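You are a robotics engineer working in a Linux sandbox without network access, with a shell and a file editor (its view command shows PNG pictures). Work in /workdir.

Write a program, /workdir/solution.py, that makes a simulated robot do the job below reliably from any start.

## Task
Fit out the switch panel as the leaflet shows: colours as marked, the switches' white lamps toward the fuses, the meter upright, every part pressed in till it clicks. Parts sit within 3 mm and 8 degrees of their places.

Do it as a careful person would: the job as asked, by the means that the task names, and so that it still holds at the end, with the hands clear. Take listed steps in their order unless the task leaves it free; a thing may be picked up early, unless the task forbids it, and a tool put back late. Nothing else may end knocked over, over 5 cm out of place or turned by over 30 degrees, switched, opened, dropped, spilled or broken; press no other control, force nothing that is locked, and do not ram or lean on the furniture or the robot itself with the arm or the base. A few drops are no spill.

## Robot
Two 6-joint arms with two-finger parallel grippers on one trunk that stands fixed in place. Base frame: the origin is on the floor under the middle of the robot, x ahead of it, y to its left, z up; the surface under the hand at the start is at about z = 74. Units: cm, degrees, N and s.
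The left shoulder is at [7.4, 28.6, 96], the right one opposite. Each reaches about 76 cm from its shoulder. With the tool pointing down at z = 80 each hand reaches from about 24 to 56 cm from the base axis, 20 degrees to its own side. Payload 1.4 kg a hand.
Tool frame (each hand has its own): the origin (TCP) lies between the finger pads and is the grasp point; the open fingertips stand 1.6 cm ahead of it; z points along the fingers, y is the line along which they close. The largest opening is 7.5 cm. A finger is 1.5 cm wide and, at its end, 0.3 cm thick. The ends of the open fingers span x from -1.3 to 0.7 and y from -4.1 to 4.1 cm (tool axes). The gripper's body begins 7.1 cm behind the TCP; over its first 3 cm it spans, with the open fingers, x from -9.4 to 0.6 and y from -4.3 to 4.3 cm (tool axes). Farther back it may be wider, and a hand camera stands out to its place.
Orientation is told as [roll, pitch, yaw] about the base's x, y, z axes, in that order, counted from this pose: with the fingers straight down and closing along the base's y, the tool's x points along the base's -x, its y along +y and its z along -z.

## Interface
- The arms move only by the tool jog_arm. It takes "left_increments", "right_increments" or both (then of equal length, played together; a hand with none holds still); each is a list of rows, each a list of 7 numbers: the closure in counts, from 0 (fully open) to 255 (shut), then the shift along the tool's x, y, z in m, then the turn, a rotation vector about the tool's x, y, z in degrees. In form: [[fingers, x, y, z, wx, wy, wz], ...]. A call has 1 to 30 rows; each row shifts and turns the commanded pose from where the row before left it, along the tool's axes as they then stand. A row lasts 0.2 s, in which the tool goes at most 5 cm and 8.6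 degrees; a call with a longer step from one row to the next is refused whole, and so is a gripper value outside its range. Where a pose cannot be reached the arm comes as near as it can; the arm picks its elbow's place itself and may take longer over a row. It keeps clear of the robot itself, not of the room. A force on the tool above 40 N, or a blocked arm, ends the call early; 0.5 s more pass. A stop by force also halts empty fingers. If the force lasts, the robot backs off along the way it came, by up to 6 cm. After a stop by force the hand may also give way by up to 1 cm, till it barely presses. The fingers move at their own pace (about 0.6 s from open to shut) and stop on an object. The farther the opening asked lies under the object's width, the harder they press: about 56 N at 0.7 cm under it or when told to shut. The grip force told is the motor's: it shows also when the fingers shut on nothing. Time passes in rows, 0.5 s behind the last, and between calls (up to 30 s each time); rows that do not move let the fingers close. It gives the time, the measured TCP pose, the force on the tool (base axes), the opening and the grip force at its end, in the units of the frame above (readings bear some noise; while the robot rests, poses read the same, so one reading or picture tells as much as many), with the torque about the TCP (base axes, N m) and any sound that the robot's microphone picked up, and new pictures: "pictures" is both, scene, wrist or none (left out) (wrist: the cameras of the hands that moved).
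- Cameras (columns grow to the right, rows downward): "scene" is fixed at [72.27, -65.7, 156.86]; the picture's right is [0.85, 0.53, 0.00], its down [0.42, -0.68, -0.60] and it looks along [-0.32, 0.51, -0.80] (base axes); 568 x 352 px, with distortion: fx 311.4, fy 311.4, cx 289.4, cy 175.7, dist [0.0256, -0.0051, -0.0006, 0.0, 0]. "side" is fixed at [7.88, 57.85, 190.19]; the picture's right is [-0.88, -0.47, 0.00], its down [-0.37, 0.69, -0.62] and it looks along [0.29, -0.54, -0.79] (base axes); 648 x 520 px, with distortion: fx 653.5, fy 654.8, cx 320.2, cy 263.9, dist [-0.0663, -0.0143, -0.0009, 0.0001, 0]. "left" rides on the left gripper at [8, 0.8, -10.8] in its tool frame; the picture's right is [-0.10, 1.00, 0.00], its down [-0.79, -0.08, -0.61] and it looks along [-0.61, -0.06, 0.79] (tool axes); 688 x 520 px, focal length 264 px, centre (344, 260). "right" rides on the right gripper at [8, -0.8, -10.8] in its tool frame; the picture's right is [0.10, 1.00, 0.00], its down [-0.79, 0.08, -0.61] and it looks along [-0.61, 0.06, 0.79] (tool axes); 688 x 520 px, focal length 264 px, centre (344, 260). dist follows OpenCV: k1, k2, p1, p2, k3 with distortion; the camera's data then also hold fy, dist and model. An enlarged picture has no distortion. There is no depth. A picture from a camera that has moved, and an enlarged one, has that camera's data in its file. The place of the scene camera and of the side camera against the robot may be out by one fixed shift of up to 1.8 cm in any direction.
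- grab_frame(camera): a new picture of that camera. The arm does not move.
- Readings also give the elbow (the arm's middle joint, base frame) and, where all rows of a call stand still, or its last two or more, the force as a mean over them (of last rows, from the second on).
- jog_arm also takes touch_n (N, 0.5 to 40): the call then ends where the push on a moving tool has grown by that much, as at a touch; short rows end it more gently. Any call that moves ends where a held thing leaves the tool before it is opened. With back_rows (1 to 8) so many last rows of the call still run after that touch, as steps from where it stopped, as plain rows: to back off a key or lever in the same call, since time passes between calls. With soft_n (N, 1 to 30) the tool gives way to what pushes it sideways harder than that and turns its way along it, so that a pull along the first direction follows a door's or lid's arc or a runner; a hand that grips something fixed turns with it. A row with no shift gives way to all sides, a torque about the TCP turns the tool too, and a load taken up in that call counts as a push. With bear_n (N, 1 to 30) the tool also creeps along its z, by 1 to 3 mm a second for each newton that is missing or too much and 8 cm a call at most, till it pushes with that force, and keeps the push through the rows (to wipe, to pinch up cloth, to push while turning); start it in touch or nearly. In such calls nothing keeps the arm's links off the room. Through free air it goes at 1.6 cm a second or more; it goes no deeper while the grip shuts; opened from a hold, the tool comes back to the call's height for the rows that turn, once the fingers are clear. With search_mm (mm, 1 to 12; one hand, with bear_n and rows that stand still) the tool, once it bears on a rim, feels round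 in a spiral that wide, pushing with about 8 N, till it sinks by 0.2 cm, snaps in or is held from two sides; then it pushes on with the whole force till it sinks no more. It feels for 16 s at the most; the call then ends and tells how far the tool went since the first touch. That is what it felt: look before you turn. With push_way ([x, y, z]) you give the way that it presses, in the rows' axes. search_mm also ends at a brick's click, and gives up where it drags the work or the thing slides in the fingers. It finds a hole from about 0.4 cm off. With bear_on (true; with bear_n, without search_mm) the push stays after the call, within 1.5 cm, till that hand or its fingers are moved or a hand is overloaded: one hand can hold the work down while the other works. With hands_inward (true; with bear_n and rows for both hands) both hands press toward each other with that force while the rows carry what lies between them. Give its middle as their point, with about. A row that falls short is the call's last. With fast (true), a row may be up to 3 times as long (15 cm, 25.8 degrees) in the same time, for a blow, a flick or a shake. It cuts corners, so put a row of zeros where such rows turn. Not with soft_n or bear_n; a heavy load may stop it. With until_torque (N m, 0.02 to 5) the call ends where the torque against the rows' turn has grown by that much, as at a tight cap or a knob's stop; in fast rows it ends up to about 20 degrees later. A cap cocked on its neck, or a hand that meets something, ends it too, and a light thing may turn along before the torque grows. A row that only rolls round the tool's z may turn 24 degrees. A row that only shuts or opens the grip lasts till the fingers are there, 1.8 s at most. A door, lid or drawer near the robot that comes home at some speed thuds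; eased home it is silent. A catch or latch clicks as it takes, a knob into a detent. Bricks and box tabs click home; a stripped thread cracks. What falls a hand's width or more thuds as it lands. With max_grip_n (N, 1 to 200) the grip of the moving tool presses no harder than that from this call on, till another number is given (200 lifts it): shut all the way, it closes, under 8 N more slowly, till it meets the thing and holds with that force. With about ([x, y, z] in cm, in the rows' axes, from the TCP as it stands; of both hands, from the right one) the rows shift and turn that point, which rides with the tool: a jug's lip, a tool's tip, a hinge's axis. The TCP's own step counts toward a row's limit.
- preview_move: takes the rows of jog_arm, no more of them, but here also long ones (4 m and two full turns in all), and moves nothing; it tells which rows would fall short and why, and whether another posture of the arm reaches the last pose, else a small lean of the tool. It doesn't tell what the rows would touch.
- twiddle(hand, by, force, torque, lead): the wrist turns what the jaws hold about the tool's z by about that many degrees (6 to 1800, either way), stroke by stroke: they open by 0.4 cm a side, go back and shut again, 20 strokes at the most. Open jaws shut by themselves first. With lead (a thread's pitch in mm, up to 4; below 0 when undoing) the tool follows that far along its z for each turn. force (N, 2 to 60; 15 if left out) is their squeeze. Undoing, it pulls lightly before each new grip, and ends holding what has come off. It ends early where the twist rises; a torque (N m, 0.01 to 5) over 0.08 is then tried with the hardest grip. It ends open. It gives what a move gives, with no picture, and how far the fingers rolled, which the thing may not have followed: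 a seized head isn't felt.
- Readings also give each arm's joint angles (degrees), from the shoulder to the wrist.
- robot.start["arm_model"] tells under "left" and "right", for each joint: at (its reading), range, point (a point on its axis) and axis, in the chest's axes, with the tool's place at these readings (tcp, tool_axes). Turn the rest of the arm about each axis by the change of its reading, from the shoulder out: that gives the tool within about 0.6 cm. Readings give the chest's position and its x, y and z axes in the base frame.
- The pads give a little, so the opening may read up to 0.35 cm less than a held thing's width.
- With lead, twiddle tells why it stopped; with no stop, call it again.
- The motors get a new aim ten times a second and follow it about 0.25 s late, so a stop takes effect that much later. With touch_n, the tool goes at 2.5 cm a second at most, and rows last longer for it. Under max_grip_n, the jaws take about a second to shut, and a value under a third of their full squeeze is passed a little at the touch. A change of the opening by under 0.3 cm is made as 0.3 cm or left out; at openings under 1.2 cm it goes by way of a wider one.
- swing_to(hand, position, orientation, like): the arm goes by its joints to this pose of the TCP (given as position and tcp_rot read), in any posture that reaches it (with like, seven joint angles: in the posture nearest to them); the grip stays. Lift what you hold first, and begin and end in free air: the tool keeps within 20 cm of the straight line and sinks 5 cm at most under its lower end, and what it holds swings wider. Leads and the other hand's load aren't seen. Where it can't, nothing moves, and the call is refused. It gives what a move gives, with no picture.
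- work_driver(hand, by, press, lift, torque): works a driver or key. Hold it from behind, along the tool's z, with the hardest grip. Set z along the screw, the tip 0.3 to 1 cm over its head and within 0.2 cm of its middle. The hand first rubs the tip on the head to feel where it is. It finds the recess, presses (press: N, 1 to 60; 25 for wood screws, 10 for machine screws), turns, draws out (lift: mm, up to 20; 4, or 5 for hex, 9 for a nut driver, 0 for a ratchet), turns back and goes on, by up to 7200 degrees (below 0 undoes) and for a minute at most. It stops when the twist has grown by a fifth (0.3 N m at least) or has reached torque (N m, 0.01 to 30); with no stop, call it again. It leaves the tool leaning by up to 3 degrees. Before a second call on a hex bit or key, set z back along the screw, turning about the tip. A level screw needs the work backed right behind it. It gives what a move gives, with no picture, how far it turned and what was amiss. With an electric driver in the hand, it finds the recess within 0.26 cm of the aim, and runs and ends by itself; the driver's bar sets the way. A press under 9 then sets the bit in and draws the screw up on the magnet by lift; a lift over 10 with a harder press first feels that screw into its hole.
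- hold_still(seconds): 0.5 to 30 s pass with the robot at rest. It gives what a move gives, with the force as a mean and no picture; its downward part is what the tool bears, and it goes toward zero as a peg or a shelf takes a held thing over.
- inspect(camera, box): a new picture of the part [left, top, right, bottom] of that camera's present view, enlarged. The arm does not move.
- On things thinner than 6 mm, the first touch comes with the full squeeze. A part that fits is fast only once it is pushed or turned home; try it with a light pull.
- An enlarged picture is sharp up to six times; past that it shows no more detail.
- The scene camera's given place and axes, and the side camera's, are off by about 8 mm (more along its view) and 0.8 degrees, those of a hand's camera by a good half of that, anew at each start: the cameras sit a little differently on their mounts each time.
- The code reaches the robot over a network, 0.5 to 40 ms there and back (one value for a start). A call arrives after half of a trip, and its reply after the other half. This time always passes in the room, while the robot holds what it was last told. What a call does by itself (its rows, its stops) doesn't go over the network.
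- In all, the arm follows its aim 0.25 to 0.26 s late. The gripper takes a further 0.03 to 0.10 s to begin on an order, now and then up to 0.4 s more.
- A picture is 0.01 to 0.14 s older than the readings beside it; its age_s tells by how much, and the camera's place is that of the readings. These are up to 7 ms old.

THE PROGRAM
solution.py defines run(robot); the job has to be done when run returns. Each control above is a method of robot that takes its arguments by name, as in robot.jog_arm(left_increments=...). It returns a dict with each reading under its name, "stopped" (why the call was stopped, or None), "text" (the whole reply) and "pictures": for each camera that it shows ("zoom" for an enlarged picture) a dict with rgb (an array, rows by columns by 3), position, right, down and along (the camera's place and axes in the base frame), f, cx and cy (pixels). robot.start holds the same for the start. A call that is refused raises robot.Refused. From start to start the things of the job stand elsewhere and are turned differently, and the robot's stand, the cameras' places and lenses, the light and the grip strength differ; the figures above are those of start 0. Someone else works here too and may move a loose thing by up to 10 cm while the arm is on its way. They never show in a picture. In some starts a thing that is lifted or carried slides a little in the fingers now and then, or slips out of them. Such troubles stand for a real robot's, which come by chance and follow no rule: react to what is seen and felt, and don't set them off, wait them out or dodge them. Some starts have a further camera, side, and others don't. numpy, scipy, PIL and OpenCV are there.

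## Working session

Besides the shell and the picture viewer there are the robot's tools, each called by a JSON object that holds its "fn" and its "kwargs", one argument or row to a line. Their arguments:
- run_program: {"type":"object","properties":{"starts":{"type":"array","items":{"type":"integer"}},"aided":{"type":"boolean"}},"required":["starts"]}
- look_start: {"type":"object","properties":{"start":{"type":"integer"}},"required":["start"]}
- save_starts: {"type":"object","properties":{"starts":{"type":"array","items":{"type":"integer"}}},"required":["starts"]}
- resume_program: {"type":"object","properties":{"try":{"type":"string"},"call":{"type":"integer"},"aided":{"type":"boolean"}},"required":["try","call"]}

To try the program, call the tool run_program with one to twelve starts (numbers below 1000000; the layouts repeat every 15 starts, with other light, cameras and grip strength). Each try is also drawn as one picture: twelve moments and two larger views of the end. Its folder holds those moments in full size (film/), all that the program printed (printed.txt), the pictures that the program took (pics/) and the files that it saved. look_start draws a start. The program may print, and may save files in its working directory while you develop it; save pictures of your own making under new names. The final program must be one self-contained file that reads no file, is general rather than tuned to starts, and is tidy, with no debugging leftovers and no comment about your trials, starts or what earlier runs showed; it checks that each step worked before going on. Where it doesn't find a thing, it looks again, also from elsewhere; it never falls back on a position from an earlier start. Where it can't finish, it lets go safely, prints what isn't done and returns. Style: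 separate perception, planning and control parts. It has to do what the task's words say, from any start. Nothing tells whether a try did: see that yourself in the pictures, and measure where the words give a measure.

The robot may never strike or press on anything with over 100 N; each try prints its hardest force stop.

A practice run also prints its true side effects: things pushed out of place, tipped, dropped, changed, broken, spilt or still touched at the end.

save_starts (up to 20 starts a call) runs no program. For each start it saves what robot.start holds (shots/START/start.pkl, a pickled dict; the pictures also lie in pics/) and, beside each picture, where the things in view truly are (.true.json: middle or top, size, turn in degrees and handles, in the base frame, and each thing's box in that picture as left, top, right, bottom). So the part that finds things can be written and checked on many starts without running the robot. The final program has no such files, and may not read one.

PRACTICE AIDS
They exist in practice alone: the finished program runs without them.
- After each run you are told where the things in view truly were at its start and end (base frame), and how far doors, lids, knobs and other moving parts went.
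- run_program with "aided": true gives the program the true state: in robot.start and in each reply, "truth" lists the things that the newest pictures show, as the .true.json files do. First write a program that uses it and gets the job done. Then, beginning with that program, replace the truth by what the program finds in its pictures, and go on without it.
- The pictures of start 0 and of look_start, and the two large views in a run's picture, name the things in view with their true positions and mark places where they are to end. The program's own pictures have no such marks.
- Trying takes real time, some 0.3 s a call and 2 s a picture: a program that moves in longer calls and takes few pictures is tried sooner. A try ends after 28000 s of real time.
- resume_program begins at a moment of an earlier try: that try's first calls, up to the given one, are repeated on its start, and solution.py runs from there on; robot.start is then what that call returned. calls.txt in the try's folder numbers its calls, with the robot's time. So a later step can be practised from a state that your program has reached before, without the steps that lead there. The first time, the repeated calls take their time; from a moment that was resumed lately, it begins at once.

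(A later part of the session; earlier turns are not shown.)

{"fn": "run_program", "kwargs": {
  "starts": [16,17,18,19,20,21,22,23,24,25,26,27]
}}

```text
start 16: the program ran to its end; ended at 2868 s after 1198 calls; force stops 0; side effects: none; picture: runs/027_start16/film.png
truly, at the start (base frame, cm): yellow panel switch middle [47.5, 15.1, 75.2], turned 51.0 degrees; orange panel fuse middle [36.6, -11.0, 74.2], turned 11.0 degrees; blue panel switch middle [37.4, 2.5, 75.2], turned 81.0 degrees; red panel fuse middle [64.9, -16.9, 74.2], turned -58.0 degrees; green panel switch middle [42.1, 24.3, 75.2], turned -38.0 degrees; blue panel fuse middle [45.9, -32.1, 74.2], turned -36.0 degrees; red panel switch middle [29.4, 6.5, 75.2], turned -37.0 degrees; yellow panel fuse middle [66.7, -36.5, 74.2], turned 110.0 degrees; volt meter middle [42.1, -47.9, 75.4], turned 43.0 degrees; round power outlet middle [49.0, -38.4, 75.5], turned -109.0 degrees; master key middle [37.9, -27.3, 74.9], turned -133.0 degrees; fuse cover middle [62.8, 5.5, 75.2], turned -110.0 degrees; switch panel middle [48.5, -10.0, 76.4], turned -90.0 degrees; fuse block middle [57.5, -36.2, 74.8], turned -90.0 degrees
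truly, at the end (base frame, cm): yellow panel switch middle [46.5, 0.5, 77.6], turned -90.0 degrees; orange panel fuse middle [52.5, 0.5, 78.8], turned 92.0 degrees; blue panel switch middle [46.5, -3.5, 77.6], turned -90.0 degrees; red panel fuse middle [52.5, -3.5, 78.8], turned 90.0 degrees; green panel switch middle [46.5, -7.5, 77.6], turned -90.0 degrees; blue panel fuse middle [52.5, -7.5, 78.8], turned 90.0 degrees; red panel switch middle [46.5, -11.5, 77.6], turned -90.0 degrees; yellow panel fuse middle [52.5, -11.5, 78.8], turned 90.0 degrees; volt meter middle [52.1, -18.7, 77.4], turned -90.0 degrees; round power outlet middle [46.5, -20.6, 77.3], turned -82.0 degrees; master key middle [46.5, -15.8, 78.1], turned 90.0 degrees; fuse cover middle [52.5, -6.1, 79.5], turned -90.0 degrees

start 17: the program ran to its end; ended at 2322 s after 940 calls; force stops 0; side effects: none; picture: runs/027_start17/film.png
truly, at the start (base frame, cm): yellow panel switch middle [56.7, 5.5, 75.2], turned -40.0 degrees; orange panel fuse middle [48.7, -61.4, 74.2], turned -22.0 degrees; blue panel switch middle [48.2, 4.8, 75.2], turned 83.0 degrees; red panel fuse middle [28.9, -30.5, 74.2], turned 55.0 degrees; green panel switch middle [65.3, -11.8, 75.2], turned 14.0 degrees; blue panel fuse middle [67.0, -17.6, 74.2], turned -96.0 degrees; red panel switch middle [55.2, 18.1, 75.2], turned -148.0 degrees; yellow panel fuse middle [34.0, -41.6, 74.2], turned 137.0 degrees; volt meter middle [40.0, -56.1, 75.4], turned 45.0 degrees; round power outlet middle [48.5, -38.7, 75.5], turned -19.0 degrees; master key middle [62.1, -25.3, 74.9], turned 123.0 degrees; fuse cover middle [63.2, 0.7, 75.2], turned -98.0 degrees; switch panel middle [48.5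, -15.0, 76.4], turned -90.0 degrees; fuse block middle [57.5, -41.2, 74.8], turned -90.0 degrees
truly, at the end (base frame, cm): yellow panel switch middle [46.4, -4.6, 77.6], turned -90.0 degrees; orange panel fuse middle [52.4, -4.6, 78.8], turned 90.0 degrees; blue panel switch middle [46.4, -8.6, 77.6], turned -90.0 degrees; red panel fuse middle [52.4, -8.6, 78.8], turned 90.0 degrees; green panel switch middle [46.4, -12.6, 77.5], turned -90.0 degrees; blue panel fuse middle [52.4, -12.6, 78.8], turned 90.0 degrees; red panel switch middle [46.4, -16.6, 77.6], turned -90.0 degrees; yellow panel fuse middle [52.4, -16.6, 78.8], turned 90.0 degrees; volt meter middle [52.0, -23.8, 77.4], turned -90.0 degrees; round power outlet middle [46.4, -25.7, 78.5], turned -86.0 degrees; master key middle [46.4, -20.8, 78.1], turned 91.0 degrees; fuse cover middle [52.4, -10.6, 79.0], turned -90.0 degrees

start 18: the program ran to its end; ended at 3126 s after 1251 calls; force stops 1, the hardest at 40 N; side effects: panel key is still touched; picture: runs/027_start18/film.png
truly, at the start (base frame, cm): yellow panel switch middle [34.9, 12.3, 75.2], turned 144.0 degrees; orange panel fuse middle [69.6, -35.0, 74.2], turned -89.0 degrees; blue panel switch middle [49.2, 17.3, 75.2], turned 105.0 degrees; red panel fuse middle [63.4, -8.9, 74.2], turned 88.0 degrees; green panel switch middle [45.3, 30.1, 75.2], turned -91.0 degrees; blue panel fuse middle [51.3, -38.0, 74.2], turned -151.0 degrees; red panel switch middle [57.1, 16.5, 75.2], turned -46.0 degrees; yellow panel fuse middle [63.9, -32.8, 74.2], turned -15.0 degrees; volt meter middle [44.0, -49.8, 75.4], turned -115.0 degrees; round power outlet middle [40.3, -31.0, 75.5], turned 128.0 degrees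; master key middle [65.3, -25.7, 74.9], turned -114.0 degrees; fuse cover middle [62.2, 2.0, 75.2], turned 116.0 degrees; switch panel middle [48.5, -10.0, 76.4], turned -90.0 degrees; fuse block middle [57.5, -36.2, 74.8], turned -90.0 degrees
truly, at the end (base frame, cm): yellow panel switch middle [46.3, 0.6, 77.5], turned -89.0 degrees; orange panel fuse middle [52.3, 0.7, 78.8], turned 91.0 degrees; blue panel switch middle [46.4, -3.4, 77.6], turned -89.0 degrees; red panel fuse middle [52.4, -3.3, 78.8], turned 91.0 degrees; green panel switch middle [46.4, -7.4, 77.6], turned -89.0 degrees; blue panel fuse middle [52.4, -7.3, 78.8], turned 89.0 degrees; red panel switch middle [46.5, -11.4, 77.6], turned -89.0 degrees; yellow panel fuse middle [52.5, -11.3, 78.8], turned 90.0 degrees; volt meter middle [52.2, -18.7, 77.4], turned -89.0 degrees; round power outlet middle [46.6, -20.5, 78.4], turned 38.0 degrees; master key middle [46.6, -15.7, 84.3], turned 88.0 degrees; fuse cover middle [52.4, -5.3, 79.0], turned 91.0 degrees; switch panel middle [48.5, -9.9, 76.4], turned -89.0 degrees; fuse block middle [57.5, -36.2, 74.8], turned -90.0 degrees; panel leaflet middle [78.6, -0.6, 87.3], turned -89.0 degrees

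start 19: the program ran to its end; ended at 3079 s after 1251 calls; force stops 0; side effects: panel switch heater is still touched; picture: runs/027_start19/film.png
truly, at the start (base frame, cm): yellow panel switch middle [33.3, 17.5, 75.2], turned -158.0 degrees; orange panel fuse middle [53.8, -33.8, 74.2], turned 161.0 degrees; blue panel switch middle [70.3, 35.8, 75.2], turned -164.0 degrees; red panel fuse middle [51.0, -24.6, 74.2], turned -85.0 degrees; green panel switch middle [56.4, 26.0, 75.2], turned -107.0 degrees; blue panel fuse middle [75.3, -29.1, 74.2], turned -145.0 degrees; red panel switch middle [43.7, 29.0, 75.2], turned 136.0 degrees; yellow panel fuse middle [70.2, -20.4, 74.2], turned 34.0 degrees; volt meter middle [65.4, -1.8, 75.4], turned -129.0 degrees; round power outlet middle [41.1, -2.7, 75.5], turned 147.0 degrees; master key middle [61.8, -39.7, 74.9], turned -40.0 degrees; fuse cover middle [70.0, 15.8, 75.2], turned 96.0 degrees; switch panel middle [53.5, 5.0, 76.4], turned -90.0 degrees
truly, at the end (base frame, cm): yellow panel switch middle [51.8, 15.6, 77.5], turned -90.0 degrees; orange panel fuse middle [57.8, 15.5, 78.8], turned 90.0 degrees; blue panel switch middle [51.7, 11.6, 77.6], turned -90.0 degrees; red panel fuse middle [57.7, 11.5, 78.8], turned 89.0 degrees; green panel switch middle [51.7, 7.6, 77.6], turned -90.0 degrees; blue panel fuse middle [57.7, 7.5, 78.8], turned 90.0 degrees; red panel switch middle [43.5, 29.0, 77.8], turned 133.0 degrees; yellow panel fuse middle [57.7, 3.5, 78.8], turned 90.0 degrees; volt meter middle [65.4, -1.8, 75.4], turned -129.0 degrees; round power outlet middle [41.1, -2.7, 75.5], turned 147.0 degrees; master key middle [36.8, -26.9, 74.9], turned -163.0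 degrees; fuse cover middle [27.8, -41.2, 75.2], turned 96.0 degrees; switch panel middle [53.7, 5.1, 76.4], turned -90.0 degrees

start 20: the program ran to its end; ended at 2526 s after 993 calls; force stops 0; side effects: none; picture: runs/027_start20/film.png
truly, at the start (base frame, cm): yellow panel switch middle [36.2, 30.2, 75.2], turned -84.0 degrees; orange panel fuse middle [36.8, -14.9, 74.2], turned 42.0 degrees; blue panel switch middle [47.4, 36.1, 75.2], turned -45.0 degrees; red panel fuse middle [57.1, 13.3, 74.2], turned -82.0 degrees; green panel switch middle [62.1, 24.6, 75.2], turned 60.0 degrees; blue panel fuse middle [35.5, 11.5, 74.2], turned 28.0 degrees; red panel switch middle [62.4, 11.7, 75.2], turned 146.0 degrees; yellow panel fuse middle [77.2, -15.2, 74.2], turned -108.0 degrees; volt meter middle [32.8, -3.5, 75.4], turned -125.0 degrees; round power outlet middle [43.9, -29.1, 75.5], turned -79.0 degrees; master key middle [61.4, -1.8, 74.9], turned -55.0 degrees; fuse cover middle [60.5, 44.0, 75.2], turned 119.0 degrees; switch panel middle [48.5, 10.0, 76.4], turned -90.0 degrees; fuse block middle [57.5, -16.2, 74.8], turned -90.0 degrees
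truly, at the end (base frame, cm): yellow panel switch middle [46.3, 20.6, 77.6], turned -90.0 degrees; orange panel fuse middle [52.3, 20.6, 78.8], turned 90.0 degrees; blue panel switch middle [46.3, 16.6, 77.6], turned -90.0 degrees; red panel fuse middle [52.3, 16.6, 78.8], turned 90.0 degrees; green panel switch middle [46.4, 12.6, 77.5], turned -90.0 degrees; blue panel fuse middle [52.4, 12.6, 78.8], turned 91.0 degrees; red panel switch middle [46.4, 8.6, 77.6], turned -90.0 degrees; yellow panel fuse middle [52.4, 8.6, 78.8], turned 90.0 degrees; volt meter middle [52.0, 1.4, 77.4], turned -90.0 degrees; round power outlet middle [46.4, -0.5, 77.3], turned -64.0 degrees; master key middle [46.4, 4.2, 78.1], turned 90.0 degrees; fuse cover middle [52.3, 14.6, 79.0], turned 90.0 degrees

start 21: the program ran to its end; ended at 3037 s after 1251 calls; force stops 1, the hardest at 40 N; side effects: panel key is still touched; picture: runs/027_start21/film.png
truly, at the start (base frame, cm): yellow panel switch middle [62.1, 14.5, 75.2], turned 10.0 degrees; orange panel fuse middle [64.2, -14.5, 74.2], turned -45.0 degrees; blue panel switch middle [36.2, 9.5, 75.2], turned 144.0 degrees; red panel fuse middle [37.8, -39.9, 74.2], turned 127.0 degrees; green panel switch middle [63.8, -25.4, 75.2], turned 142.0 degrees; blue panel fuse middle [65.0, -44.1, 74.2], turned 6.0 degrees; red panel switch middle [52.5, 9.7, 75.2], turned -30.0 degrees; yellow panel fuse middle [69.1, -56.1, 74.2], turned -154.0 degrees; volt meter middle [33.1, -26.1, 75.4], turned 143.0 degrees; round power outlet middle [49.1, -52.5, 75.5], turned -15.0 degrees; master key middle [36.5, -46.7, 74.9], turned -25.0 degrees; fuse cover middle [62.2, -1.7, 75.2], turned -102.0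 degrees; switch panel middle [48.5, -15.0, 76.4], turned -90.0 degrees; fuse block middle [57.5, -41.2, 74.8], turned -90.0 degrees
truly, at the end (base frame, cm): yellow panel switch middle [46.3, -4.5, 77.6], turned -89.0 degrees; orange panel fuse middle [52.3, -4.4, 78.8], turned 91.0 degrees; blue panel switch middle [46.4, -8.5, 77.5], turned -89.0 degrees; red panel fuse middle [52.4, -8.4, 78.8], turned 90.0 degrees; green panel switch middle [46.4, -12.5, 77.6], turned -89.0 degrees; blue panel fuse middle [52.4, -12.4, 78.8], turned 90.0 degrees; red panel switch middle [46.5, -16.5, 77.5], turned -89.0 degrees; yellow panel fuse middle [52.5, -16.4, 78.8], turned -90.0 degrees; volt meter middle [52.1, -23.7, 77.4], turned -89.0 degrees; round power outlet middle [46.6, -25.6, 77.3], turned -72.0 degrees; master key middle [33.1, -27.3, 75.0], turned -162.0 degrees; fuse cover middle [52.4, -10.4, 79.0], turned -89.0 degrees; switch panel middle [48.4, -15.0, 76.4], turned -89.0 degrees; fuse block middle [57.5, -41.2, 74.8], turned -90.0 degrees

start 22: the program ran to its end; ended at 2416 s after 975 calls; force stops 0; side effects: none; picture: runs/027_start22/film.png
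truly, at the start (base frame, cm): yellow panel switch middle [49.7, 19.9, 75.2], turned -4.0 degrees; orange panel fuse middle [34.7, -14.9, 74.2], turned 170.0 degrees; blue panel switch middle [64.2, -4.9, 75.2], turned 22.0 degrees; red panel fuse middle [58.1, -0.1, 74.2], turned -11.0 degrees; green panel switch middle [28.8, 17.0, 75.2], turned 133.0 degrees; blue panel fuse middle [65.1, -13.0, 74.2], turned 56.0 degrees; red panel switch middle [54.3, 14.1, 75.2], turned 90.0 degrees; yellow panel fuse middle [37.3, -20.7, 74.2], turned -63.0 degrees; volt meter middle [64.5, -31.3, 75.4], turned -180.0 degrees; round power outlet middle [32.4, -36.9, 75.5], turned -83.0 degrees; master key middle [49.2, -29.9, 74.9], turned 14.0 degrees; fuse cover middle [60.4, 29.7, 75.2], turned -96.0 degrees; switch panel middle [48.5, -5.0, 76.4], turned -90.0 degrees; fuse block middle [57.5, -31.2, 74.8], turned -90.0 degrees
truly, at the end (base frame, cm): yellow panel switch middle [46.5, 5.5, 77.6], turned -90.0 degrees; orange panel fuse middle [52.5, 5.4, 78.8], turned 89.0 degrees; blue panel switch middle [46.5, 1.5, 77.6], turned -90.0 degrees; red panel fuse middle [52.5, 1.4, 78.8], turned 90.0 degrees; green panel switch middle [46.5, -2.5, 77.5], turned -90.0 degrees; blue panel fuse middle [52.5, -2.6, 78.8], turned 89.0 degrees; red panel switch middle [46.5, -6.5, 77.5], turned -90.0 degrees; yellow panel fuse middle [52.5, -6.6, 78.8], turned 90.0 degrees; volt meter middle [52.0, -13.8, 77.4], turned -90.0 degrees; round power outlet middle [46.4, -15.7, 78.5], turned 21.0 degrees; master key middle [46.5, -10.8, 78.1], turned 90.0 degrees; fuse cover middle [52.5, -0.6, 79.0], turned -90.0 degrees

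start 23: the program ran to its end; ended at 2449 s after 1008 calls; force stops 1, the hardest at 40 N; side effects: none; picture: runs/027_start23/film.png
truly, at the start (base frame, cm): yellow panel switch middle [54.7, 16.7, 75.2], turned -10.0 degrees; orange panel fuse middle [67.0, -18.0, 74.2], turned -142.0 degrees; blue panel switch middle [49.8, 7.1, 75.2], turned 44.0 degrees; red panel fuse middle [43.2, -37.6, 74.2], turned -180.0 degrees; green panel switch middle [42.5, 20.5, 75.2], turned -76.0 degrees; blue panel fuse middle [49.0, -52.6, 74.2], turned 49.0 degrees; red panel switch middle [39.1, 4.0, 75.2], turned -42.0 degrees; yellow panel fuse middle [62.5, -36.1, 74.2], turned 93.0 degrees; volt meter middle [62.4, -3.2, 75.4], turned -34.0 degrees; round power outlet middle [48.2, -38.1, 75.5], turned 71.0 degrees; master key middle [27.8, -25.1, 74.9], turned -29.0 degrees; fuse cover middle [62.1, 12.4, 75.2], turned -97.0 degrees; switch panel middle [48.5, -15.0, 76.4], turned -90.0 degrees; fuse block middle [57.5, -41.2, 74.8], turned -90.0 degrees
truly, at the end (base frame, cm): yellow panel switch middle [46.4, -4.6, 77.5], turned -90.0 degrees; orange panel fuse middle [52.4, -4.6, 78.8], turned 90.0 degrees; blue panel switch middle [46.4, -8.6, 77.6], turned -90.0 degrees; red panel fuse middle [52.4, -8.6, 78.8], turned 89.0 degrees; green panel switch middle [46.4, -12.6, 77.6], turned -90.0 degrees; blue panel fuse middle [52.4, -12.6, 78.8], turned 90.0 degrees; red panel switch middle [46.5, -16.6, 77.6], turned -90.0 degrees; yellow panel fuse middle [52.5, -16.6, 78.8], turned 90.0 degrees; volt meter middle [52.1, -23.9, 77.4], turned -90.0 degrees; round power outlet middle [46.5, -25.7, 78.4], turned 7.0 degrees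; master key middle [46.5, -20.8, 78.1], turned 90.0 degrees; fuse cover middle [52.4, -10.6, 79.0], turned -90.0 degrees

start 24: the program ran to its end; ended at 2557 s after 1035 calls; force stops 0; side effects: none; picture: runs/027_start24/film.png
truly, at the start (base frame, cm): yellow panel switch middle [41.5, 6.9, 75.2], turned -94.0 degrees; orange panel fuse middle [67.0, -14.8, 74.2], turned -77.0 degrees; blue panel switch middle [57.7, 19.4, 75.2], turned -82.0 degrees; red panel fuse middle [62.0, -30.5, 74.2], turned -58.0 degrees; green panel switch middle [39.3, 17.0, 75.2], turned 68.0 degrees; blue panel fuse middle [65.4, -19.0, 74.2], turned -104.0 degrees; red panel switch middle [74.5, 5.9, 75.2], turned 106.0 degrees; yellow panel fuse middle [37.4, -25.2, 74.2], turned 17.0 degrees; volt meter middle [35.8, -44.3, 75.4], turned -71.0 degrees; round power outlet middle [39.8, -37.1, 75.5], turned 72.0 degrees; master key middle [52.1, -47.2, 75.1], turned 37.0 degrees; fuse cover middle [58.7, 5.7, 75.2], turned -21.0 degrees; switch panel middle [48.5, -15.0, 76.4], turned -90.0 degrees; fuse block middle [55.9, -45.4, 74.8], turned -82.0 degrees
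truly, at the end (base frame, cm): yellow panel switch middle [46.4, -4.6, 77.5], turned -90.0 degrees; orange panel fuse middle [52.4, -4.5, 78.8], turned 88.0 degrees; blue panel switch middle [46.4, -8.6, 77.6], turned -90.0 degrees; red panel fuse middle [52.4, -8.6, 78.8], turned 88.0 degrees; green panel switch middle [46.4, -12.6, 77.6], turned -90.0 degrees; blue panel fuse middle [52.4, -12.6, 78.8], turned 90.0 degrees; red panel switch middle [46.4, -16.6, 77.5], turned -90.0 degrees; yellow panel fuse middle [52.4, -16.6, 78.8], turned 90.0 degrees; volt meter middle [52.0, -23.8, 77.4], turned -90.0 degrees; round power outlet middle [46.4, -25.6, 78.5], turned 6.0 degrees; master key middle [46.4, -20.9, 78.1], turned 90.0 degrees; fuse cover middle [52.4, -10.6, 79.0], turned -90.0 degrees

start 25: the program ran to its end; ended at 2963 s after 1202 calls; force stops 0; side effects: none; picture: runs/027_start25/film.png
truly, at the start (base frame, cm): yellow panel switch middle [46.9, 4.5, 75.2], turned -31.0 degrees; orange panel fuse middle [76.6, -38.4, 74.2], turned 4.0 degrees; blue panel switch middle [64.0, -16.0, 75.2], turned -42.0 degrees; red panel fuse middle [67.9, -40.9, 74.2], turned -119.0 degrees; green panel switch middle [63.7, -9.0, 75.2], turned -31.0 degrees; blue panel fuse middle [61.5, -23.7, 74.2], turned -165.0 degrees; red panel switch middle [40.8, 21.1, 75.2], turned 117.0 degrees; yellow panel fuse middle [32.7, -24.4, 74.2], turned -83.0 degrees; volt meter middle [41.6, -52.4, 75.4], turned 156.0 degrees; round power outlet middle [42.6, -59.3, 75.5], turned 20.0 degrees; master key middle [44.0, -39.2, 74.9], turned -36.0 degrees; fuse cover middle [65.5, 15.1, 75.2], turned -163.0 degrees; switch panel middle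 [48.5, -15.0, 76.4], turned -90.0 degrees; fuse block middle [57.5, -41.2, 74.8], turned -90.0 degrees
truly, at the end (base frame, cm): yellow panel switch middle [46.4, -4.6, 77.5], turned -90.0 degrees; orange panel fuse middle [52.4, -4.6, 78.8], turned 89.0 degrees; blue panel switch middle [46.4, -8.6, 77.6], turned -90.0 degrees; red panel fuse middle [52.4, -8.6, 78.8], turned 90.0 degrees; green panel switch middle [46.4, -12.6, 77.6], turned -90.0 degrees; blue panel fuse middle [52.4, -12.6, 78.8], turned 89.0 degrees; red panel switch middle [46.4, -16.6, 77.6], turned -90.0 degrees; yellow panel fuse middle [52.4, -16.6, 78.8], turned 90.0 degrees; volt meter middle [52.0, -23.9, 77.4], turned -90.0 degrees; round power outlet middle [46.4, -25.7, 78.6], turned -6.0 degrees; master key middle [46.4, -20.9, 78.1], turned 90.0 degrees; fuse cover middle [52.4, -10.6, 79.0], turned -90.0 degrees

start 26: the program ran to its end; ended at 2286 s after 909 calls; force stops 0; side effects: none; picture: runs/027_start26/film.png
truly, at the start (base frame, cm): yellow panel switch middle [65.1, -8.1, 75.2], turned 52.0 degrees; orange panel fuse middle [53.1, -47.9, 74.2], turned -72.0 degrees; blue panel switch middle [33.8, 3.8, 75.2], turned -166.0 degrees; red panel fuse middle [61.0, -20.4, 74.2], turned -88.0 degrees; green panel switch middle [36.9, 12.2, 75.2], turned 119.0 degrees; blue panel fuse middle [32.7, -25.5, 74.2], turned 134.0 degrees; red panel switch middle [30.1, 18.6, 75.2], turned -164.0 degrees; yellow panel fuse middle [62.3, -33.4, 74.2], turned -48.0 degrees; volt meter middle [48.5, -39.8, 75.4], turned -95.0 degrees; round power outlet middle [46.0, -30.2, 75.5], turned 144.0 degrees; master key middle [41.0, -40.3,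 74.9], turned -13.0 degrees; fuse cover middle [64.5, 9.4, 75.2], turned 179.0 degrees; switch panel middle [48.5, -10.0, 76.4], turned -90.0 degrees; fuse block middle [57.5, -36.2, 74.8], turned -90.0 degrees
truly, at the end (base frame, cm): yellow panel switch middle [46.4, 0.5, 77.5], turned -90.0 degrees; orange panel fuse middle [52.4, 0.5, 78.8], turned 90.0 degrees; blue panel switch middle [46.4, -3.5, 77.5], turned -90.0 degrees; red panel fuse middle [52.4, -3.5, 78.8], turned 90.0 degrees; green panel switch middle [46.4, -7.5, 77.6], turned -90.0 degrees; blue panel fuse middle [52.4, -7.5, 78.8], turned 89.0 degrees; red panel switch middle [46.4, -11.5, 77.5], turned -90.0 degrees; yellow panel fuse middle [52.4, -11.5, 78.8], turned 89.0 degrees; volt meter middle [52.0, -18.8, 77.4], turned -90.0 degrees; round power outlet middle [46.4, -20.6, 77.3], turned -124.0 degrees; master key middle [46.4, -15.9, 78.1], turned 90.0 degrees; fuse cover middle [52.4, -5.5, 79.0], turned 90.0 degrees

start 27: the program ran to its end; ended at 3039 s after 1251 calls; force stops 2, the hardest at 40 N; side effects: panel key is still touched; picture: runs/027_start27/film.png
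truly, at the start (base frame, cm): yellow panel switch middle [45.0, 35.9, 75.2], turned -96.0 degrees; orange panel fuse middle [75.1, -23.1, 74.2], turned -43.0 degrees; blue panel switch middle [34.2, 9.4, 75.2], turned -107.0 degrees; red panel fuse middle [46.3, -21.5, 74.2], turned -130.0 degrees; green panel switch middle [38.1, 18.5, 75.2], turned 63.0 degrees; blue panel fuse middle [42.3, -33.2, 74.2], turned -174.0 degrees; red panel switch middle [60.8, 8.7, 75.2], turned 68.0 degrees; yellow panel fuse middle [50.8, -35.9, 74.2], turned 122.0 degrees; volt meter middle [64.3, -0.2, 75.4], turned 28.0 degrees; round power outlet middle [32.1, -17.8, 75.5], turned 0.0 degrees; master key middle [59.0, -7.1, 74.9], turned -152.0 degrees; fuse cover middle [57.2, 24.5, 75.2], turned -18.0 degrees; switch panel middle [48.5, 0.0, 76.4], turned -90.0 degrees; fuse block middle [57.5, -26.2, 74.8], turned -90.0 degrees
truly, at the end (base frame, cm): yellow panel switch middle [46.3, 10.6, 77.5], turned -89.0 degrees; orange panel fuse middle [52.3, 10.6, 78.8], turned 91.0 degrees; blue panel switch middle [46.3, 6.6, 77.5], turned -90.0 degrees; red panel fuse middle [52.3, 6.6, 78.7], turned 92.0 degrees; green panel switch middle [46.3, 2.6, 77.5], turned -89.0 degrees; blue panel fuse middle [52.3, 2.6, 78.8], turned 91.0 degrees; red panel switch middle [46.4, -1.4, 77.6], turned -90.0 degrees; yellow panel fuse middle [52.4, -1.4, 78.8], turned 91.0 degrees; volt meter middle [52.0, -8.7, 77.4], turned -90.0 degrees; round power outlet middle [46.4, -10.5, 77.3], turned -88.0 degrees; master key middle [46.2, -5.6, 85.7], turned 92.0 degrees; fuse cover middle [52.3, 4.6, 79.0], turned -90.0 degrees; switch panel middle [48.4, 0.1, 76.4], turned -90.0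 degrees; fuse block middle [57.5, -26.2, 74.8], turned -90.0 degrees; panel leaflet middle [80.3, 10.4, 87.3], turned -87.0 degrees
```

```bash
cd /workdir
for s in 16 17 18 19 20 21 22 23 24 25 26 27; do echo "== $s $(grep -c Setback runs/027_start$s/log.txt) $(tail -1 runs/027_start$s/log.txt) $(grep 'done=False' runs/027_start$s/log.txt | cut -c14-50 | tr '\n' ';')"; done; cat runs/027_*/log.txt | grep -E "^Setback|EXCEPTION|keeps its aim" | sed 's/\(orange\|red\|blue\|yellow\|green\) //; s/row [0-9]* ([a-z]* hand)//' | cut -c1-110 | sort | uniq -c | sort -rn
```

```text
== 16 5 [2868s c1198 r4479 p242] END fuse cover done=False proud=0.57 pane;
== 17 7 [2322s c940 r3666 p229] END power outlet done=False proud=1.12 pa;
== 18 16 [3126s c1251 r4554 p329] END power outlet done=False proud=1.03 pa;
== 19 3 [3079s c1251 r4526 p443] END fuse cover done=False proud=9.00 pane;
== 20 5 [2526s c993 r3928 p253] END 
== 21 10 [3037s c1251 r4574 p243] END 
== 22 7 [2416s c975 r3786 p231] END power outlet done=False proud=1.15 pa;
== 23 9 [2449s c1008 r3824 p204] END power outlet done=False proud=1.05 pa;
== 24 8 [2557s c1035 r4018 p251] END power outlet done=False proud=1.10 pa;
== 25 10 [2963s c1202 r4466 p272] END power outlet done=False proud=1.17 pa;
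== 26 3 [2286s c909 r3744 p197] END 
== 27 8 [3039s c1251 r4642 p247] END 
     39 Setback: the panel is not where it was
      9 Setback: the master key does not find its way in
      8 Setback: the switch is not where it was
      7 Setback: the fuse cover is not where it was
      6 Setback: the fuse is not where it was
      4 Setback: stopped in : the held thing left the tool; the commanded pose is now the measuone
      4 Setback: a pose is out of reach
      3 Setback: the master key sits badly in the hand
      3 Setback: the jaws do not close on the fuse
      2 Setback: stopped in : the force on the tool passed its limit at 40 N (the readings are from after the stop); t
      1 Setback: the volt meter is not where it was
      1 Setback: the switch is not in the hand
      1 Setback: the fuse is not in the hand
      1 Setback: the fuse does not stand in its place
      1 Setback: the fuse cover does not stand in its place
      1 Setback: the fingers do not get round the fuse cover
```

```bash
cd /workdir; sed -n '/STEP advance power/,/RESULT power/p' runs/027_start17/log.txt | grep -v " panel \[" | cut -c1-165 | head -32; for s in 16 20 26 22; do grep -B1 -A0 -E "RESULT power" runs/027_start$s/log.txt | head -1 | cut -c1-150;  done
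```

```text
[1936s c767 r3084 p207] STEP advance power outlet
   f179 track power outlet su0.78 sh0.99 in1.0 [-0.02 -0.05  0.05  0.04 -0.26 -0.09] 
[1941s c769 r3092 p209] carry power outlet fit c0.0 right w3.60 lean3>3 at[ 48.09 -39.35] to[ 46.   -26.17] tip[ 0.  -0.6  1.5]
   f180 track power outlet su0.78 sh0.99 in1.0 [-0.23 -0.21 -1.92 -0.01 -0.04 -0.07] 
   f181 track power outlet su0.76 sh1.00 in1.0 [-0.25 -0.16  0.41 -0.05  0.1  -0.01] 
   f182 held_ power outlet su0.74 sh1.00 in0.9 [-0.2   0.06  0.01 -0.01  0.   -0.01] 
   -> picked open3.51 vs plan [-0.06  0.09 -0.01 -0.12  0.01  0.09]
[1964s c779 r3118 p210] insert 
   f183 held_ power outlet su0.78 sh0.88 in0.9 [-0.2   0.16 -0.04 -0.01 -0.02  0.02] 
   -> enter [1. 1.] depth0.77 rel[-0.28  0.74  0.12 -0.09 -0.   -0.79] lean3
[1997s c792 r3212 p211] STEP push_home power outlet
   f185 panel UNSURE
   f187 plugg power outlet su0.77 sh0.92 in0.9 [0.46 0.9  0.28 0.01 0.06 1.15] 
   f188 panel UNSURE
   f189 panel UNSURE
[2007s c799 r3227 p212] seek_panel 
Setback: the panel is not where it was
[2017s c802 r3237 p212] seek_panel 
[2021s c804 r3242 p212] STEP push_home power outlet
   f192 panel UNSURE
   f194 plugg power outlet su0.85 sh0.93 in0.9 [ 0.2   1.01 -0.02  0.04  0.03  1.13] 
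   f195 panel UNSURE
   f196 panel UNSURE
[2034s c812 r3259 p214] seek_panel 
Setback: the panel is not where it was
[2045s c815 r3269 p214] seek_panel 
[2048s c817 r3273 p214] STEP push_home power outlet
   f200 plugg power outlet su0.85 sh0.95 in0.9 [ 0.26  1.02 -0.1   0.04  0.03  1.12] 
   f201 panel UNSURE
   f202 panel UNSURE
[2062s c824 r3289 p215] seek_panel 
Setback: the panel is not where it was
   press right lean5 str30 top79.83 travel1.06 clicks1 3:79.93 10:79.37 20:79.01
   press right lean9 str27 top79.67 travel0.92 clicks1 3:79.76 9:79.52 18:79.05
   press right lean5 str30 top79.95 travel1.13 clicks1 3:79.98 10:79.85 20:79.29
   f224 panel [ 0.09 -0.03  0.11 -0.04  0.   -0.03]
```

```bash
cd /workdir && ls && wc -l src/*.py
```

```text
build.py
dev
mont.py
pics
runs
shots
solution.py
src
start0
tab.py
v
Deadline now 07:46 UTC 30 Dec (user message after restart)
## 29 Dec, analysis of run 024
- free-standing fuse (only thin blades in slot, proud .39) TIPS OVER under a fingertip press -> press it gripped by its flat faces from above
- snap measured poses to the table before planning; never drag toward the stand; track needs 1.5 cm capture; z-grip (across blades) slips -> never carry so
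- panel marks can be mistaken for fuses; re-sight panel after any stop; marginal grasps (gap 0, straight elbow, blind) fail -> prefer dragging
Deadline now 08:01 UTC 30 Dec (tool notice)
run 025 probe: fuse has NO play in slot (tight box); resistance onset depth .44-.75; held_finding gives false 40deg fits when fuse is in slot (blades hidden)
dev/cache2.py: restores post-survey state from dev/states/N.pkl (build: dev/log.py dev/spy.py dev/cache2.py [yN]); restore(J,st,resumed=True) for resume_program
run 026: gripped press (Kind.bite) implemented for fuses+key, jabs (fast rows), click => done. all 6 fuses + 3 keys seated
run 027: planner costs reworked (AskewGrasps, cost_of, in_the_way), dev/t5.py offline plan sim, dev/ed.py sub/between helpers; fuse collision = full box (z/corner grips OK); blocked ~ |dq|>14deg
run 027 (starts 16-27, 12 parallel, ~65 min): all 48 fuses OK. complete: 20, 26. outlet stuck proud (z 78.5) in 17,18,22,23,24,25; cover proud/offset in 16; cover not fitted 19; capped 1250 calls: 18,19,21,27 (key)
   107 src/a_geometry.py
   128 src/b_kinematics.py
   107 src/c_models.py
   182 src/d_catalogue.py
   283 src/e_vision.py
    88 src/f1_calibration.py
   103 src/f2_finding.py
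   148 src/f3_recognising.py
   150 src/g1_routes.py
   123 src/g2_grasps.py
   279 src/g3_transfers.py
   146 src/g4_touches.py
   192 src/h_control.py
   259 src/i_looking.py
   200 src/j_handling.py
   120 src/k_job.py
  2615 total
```

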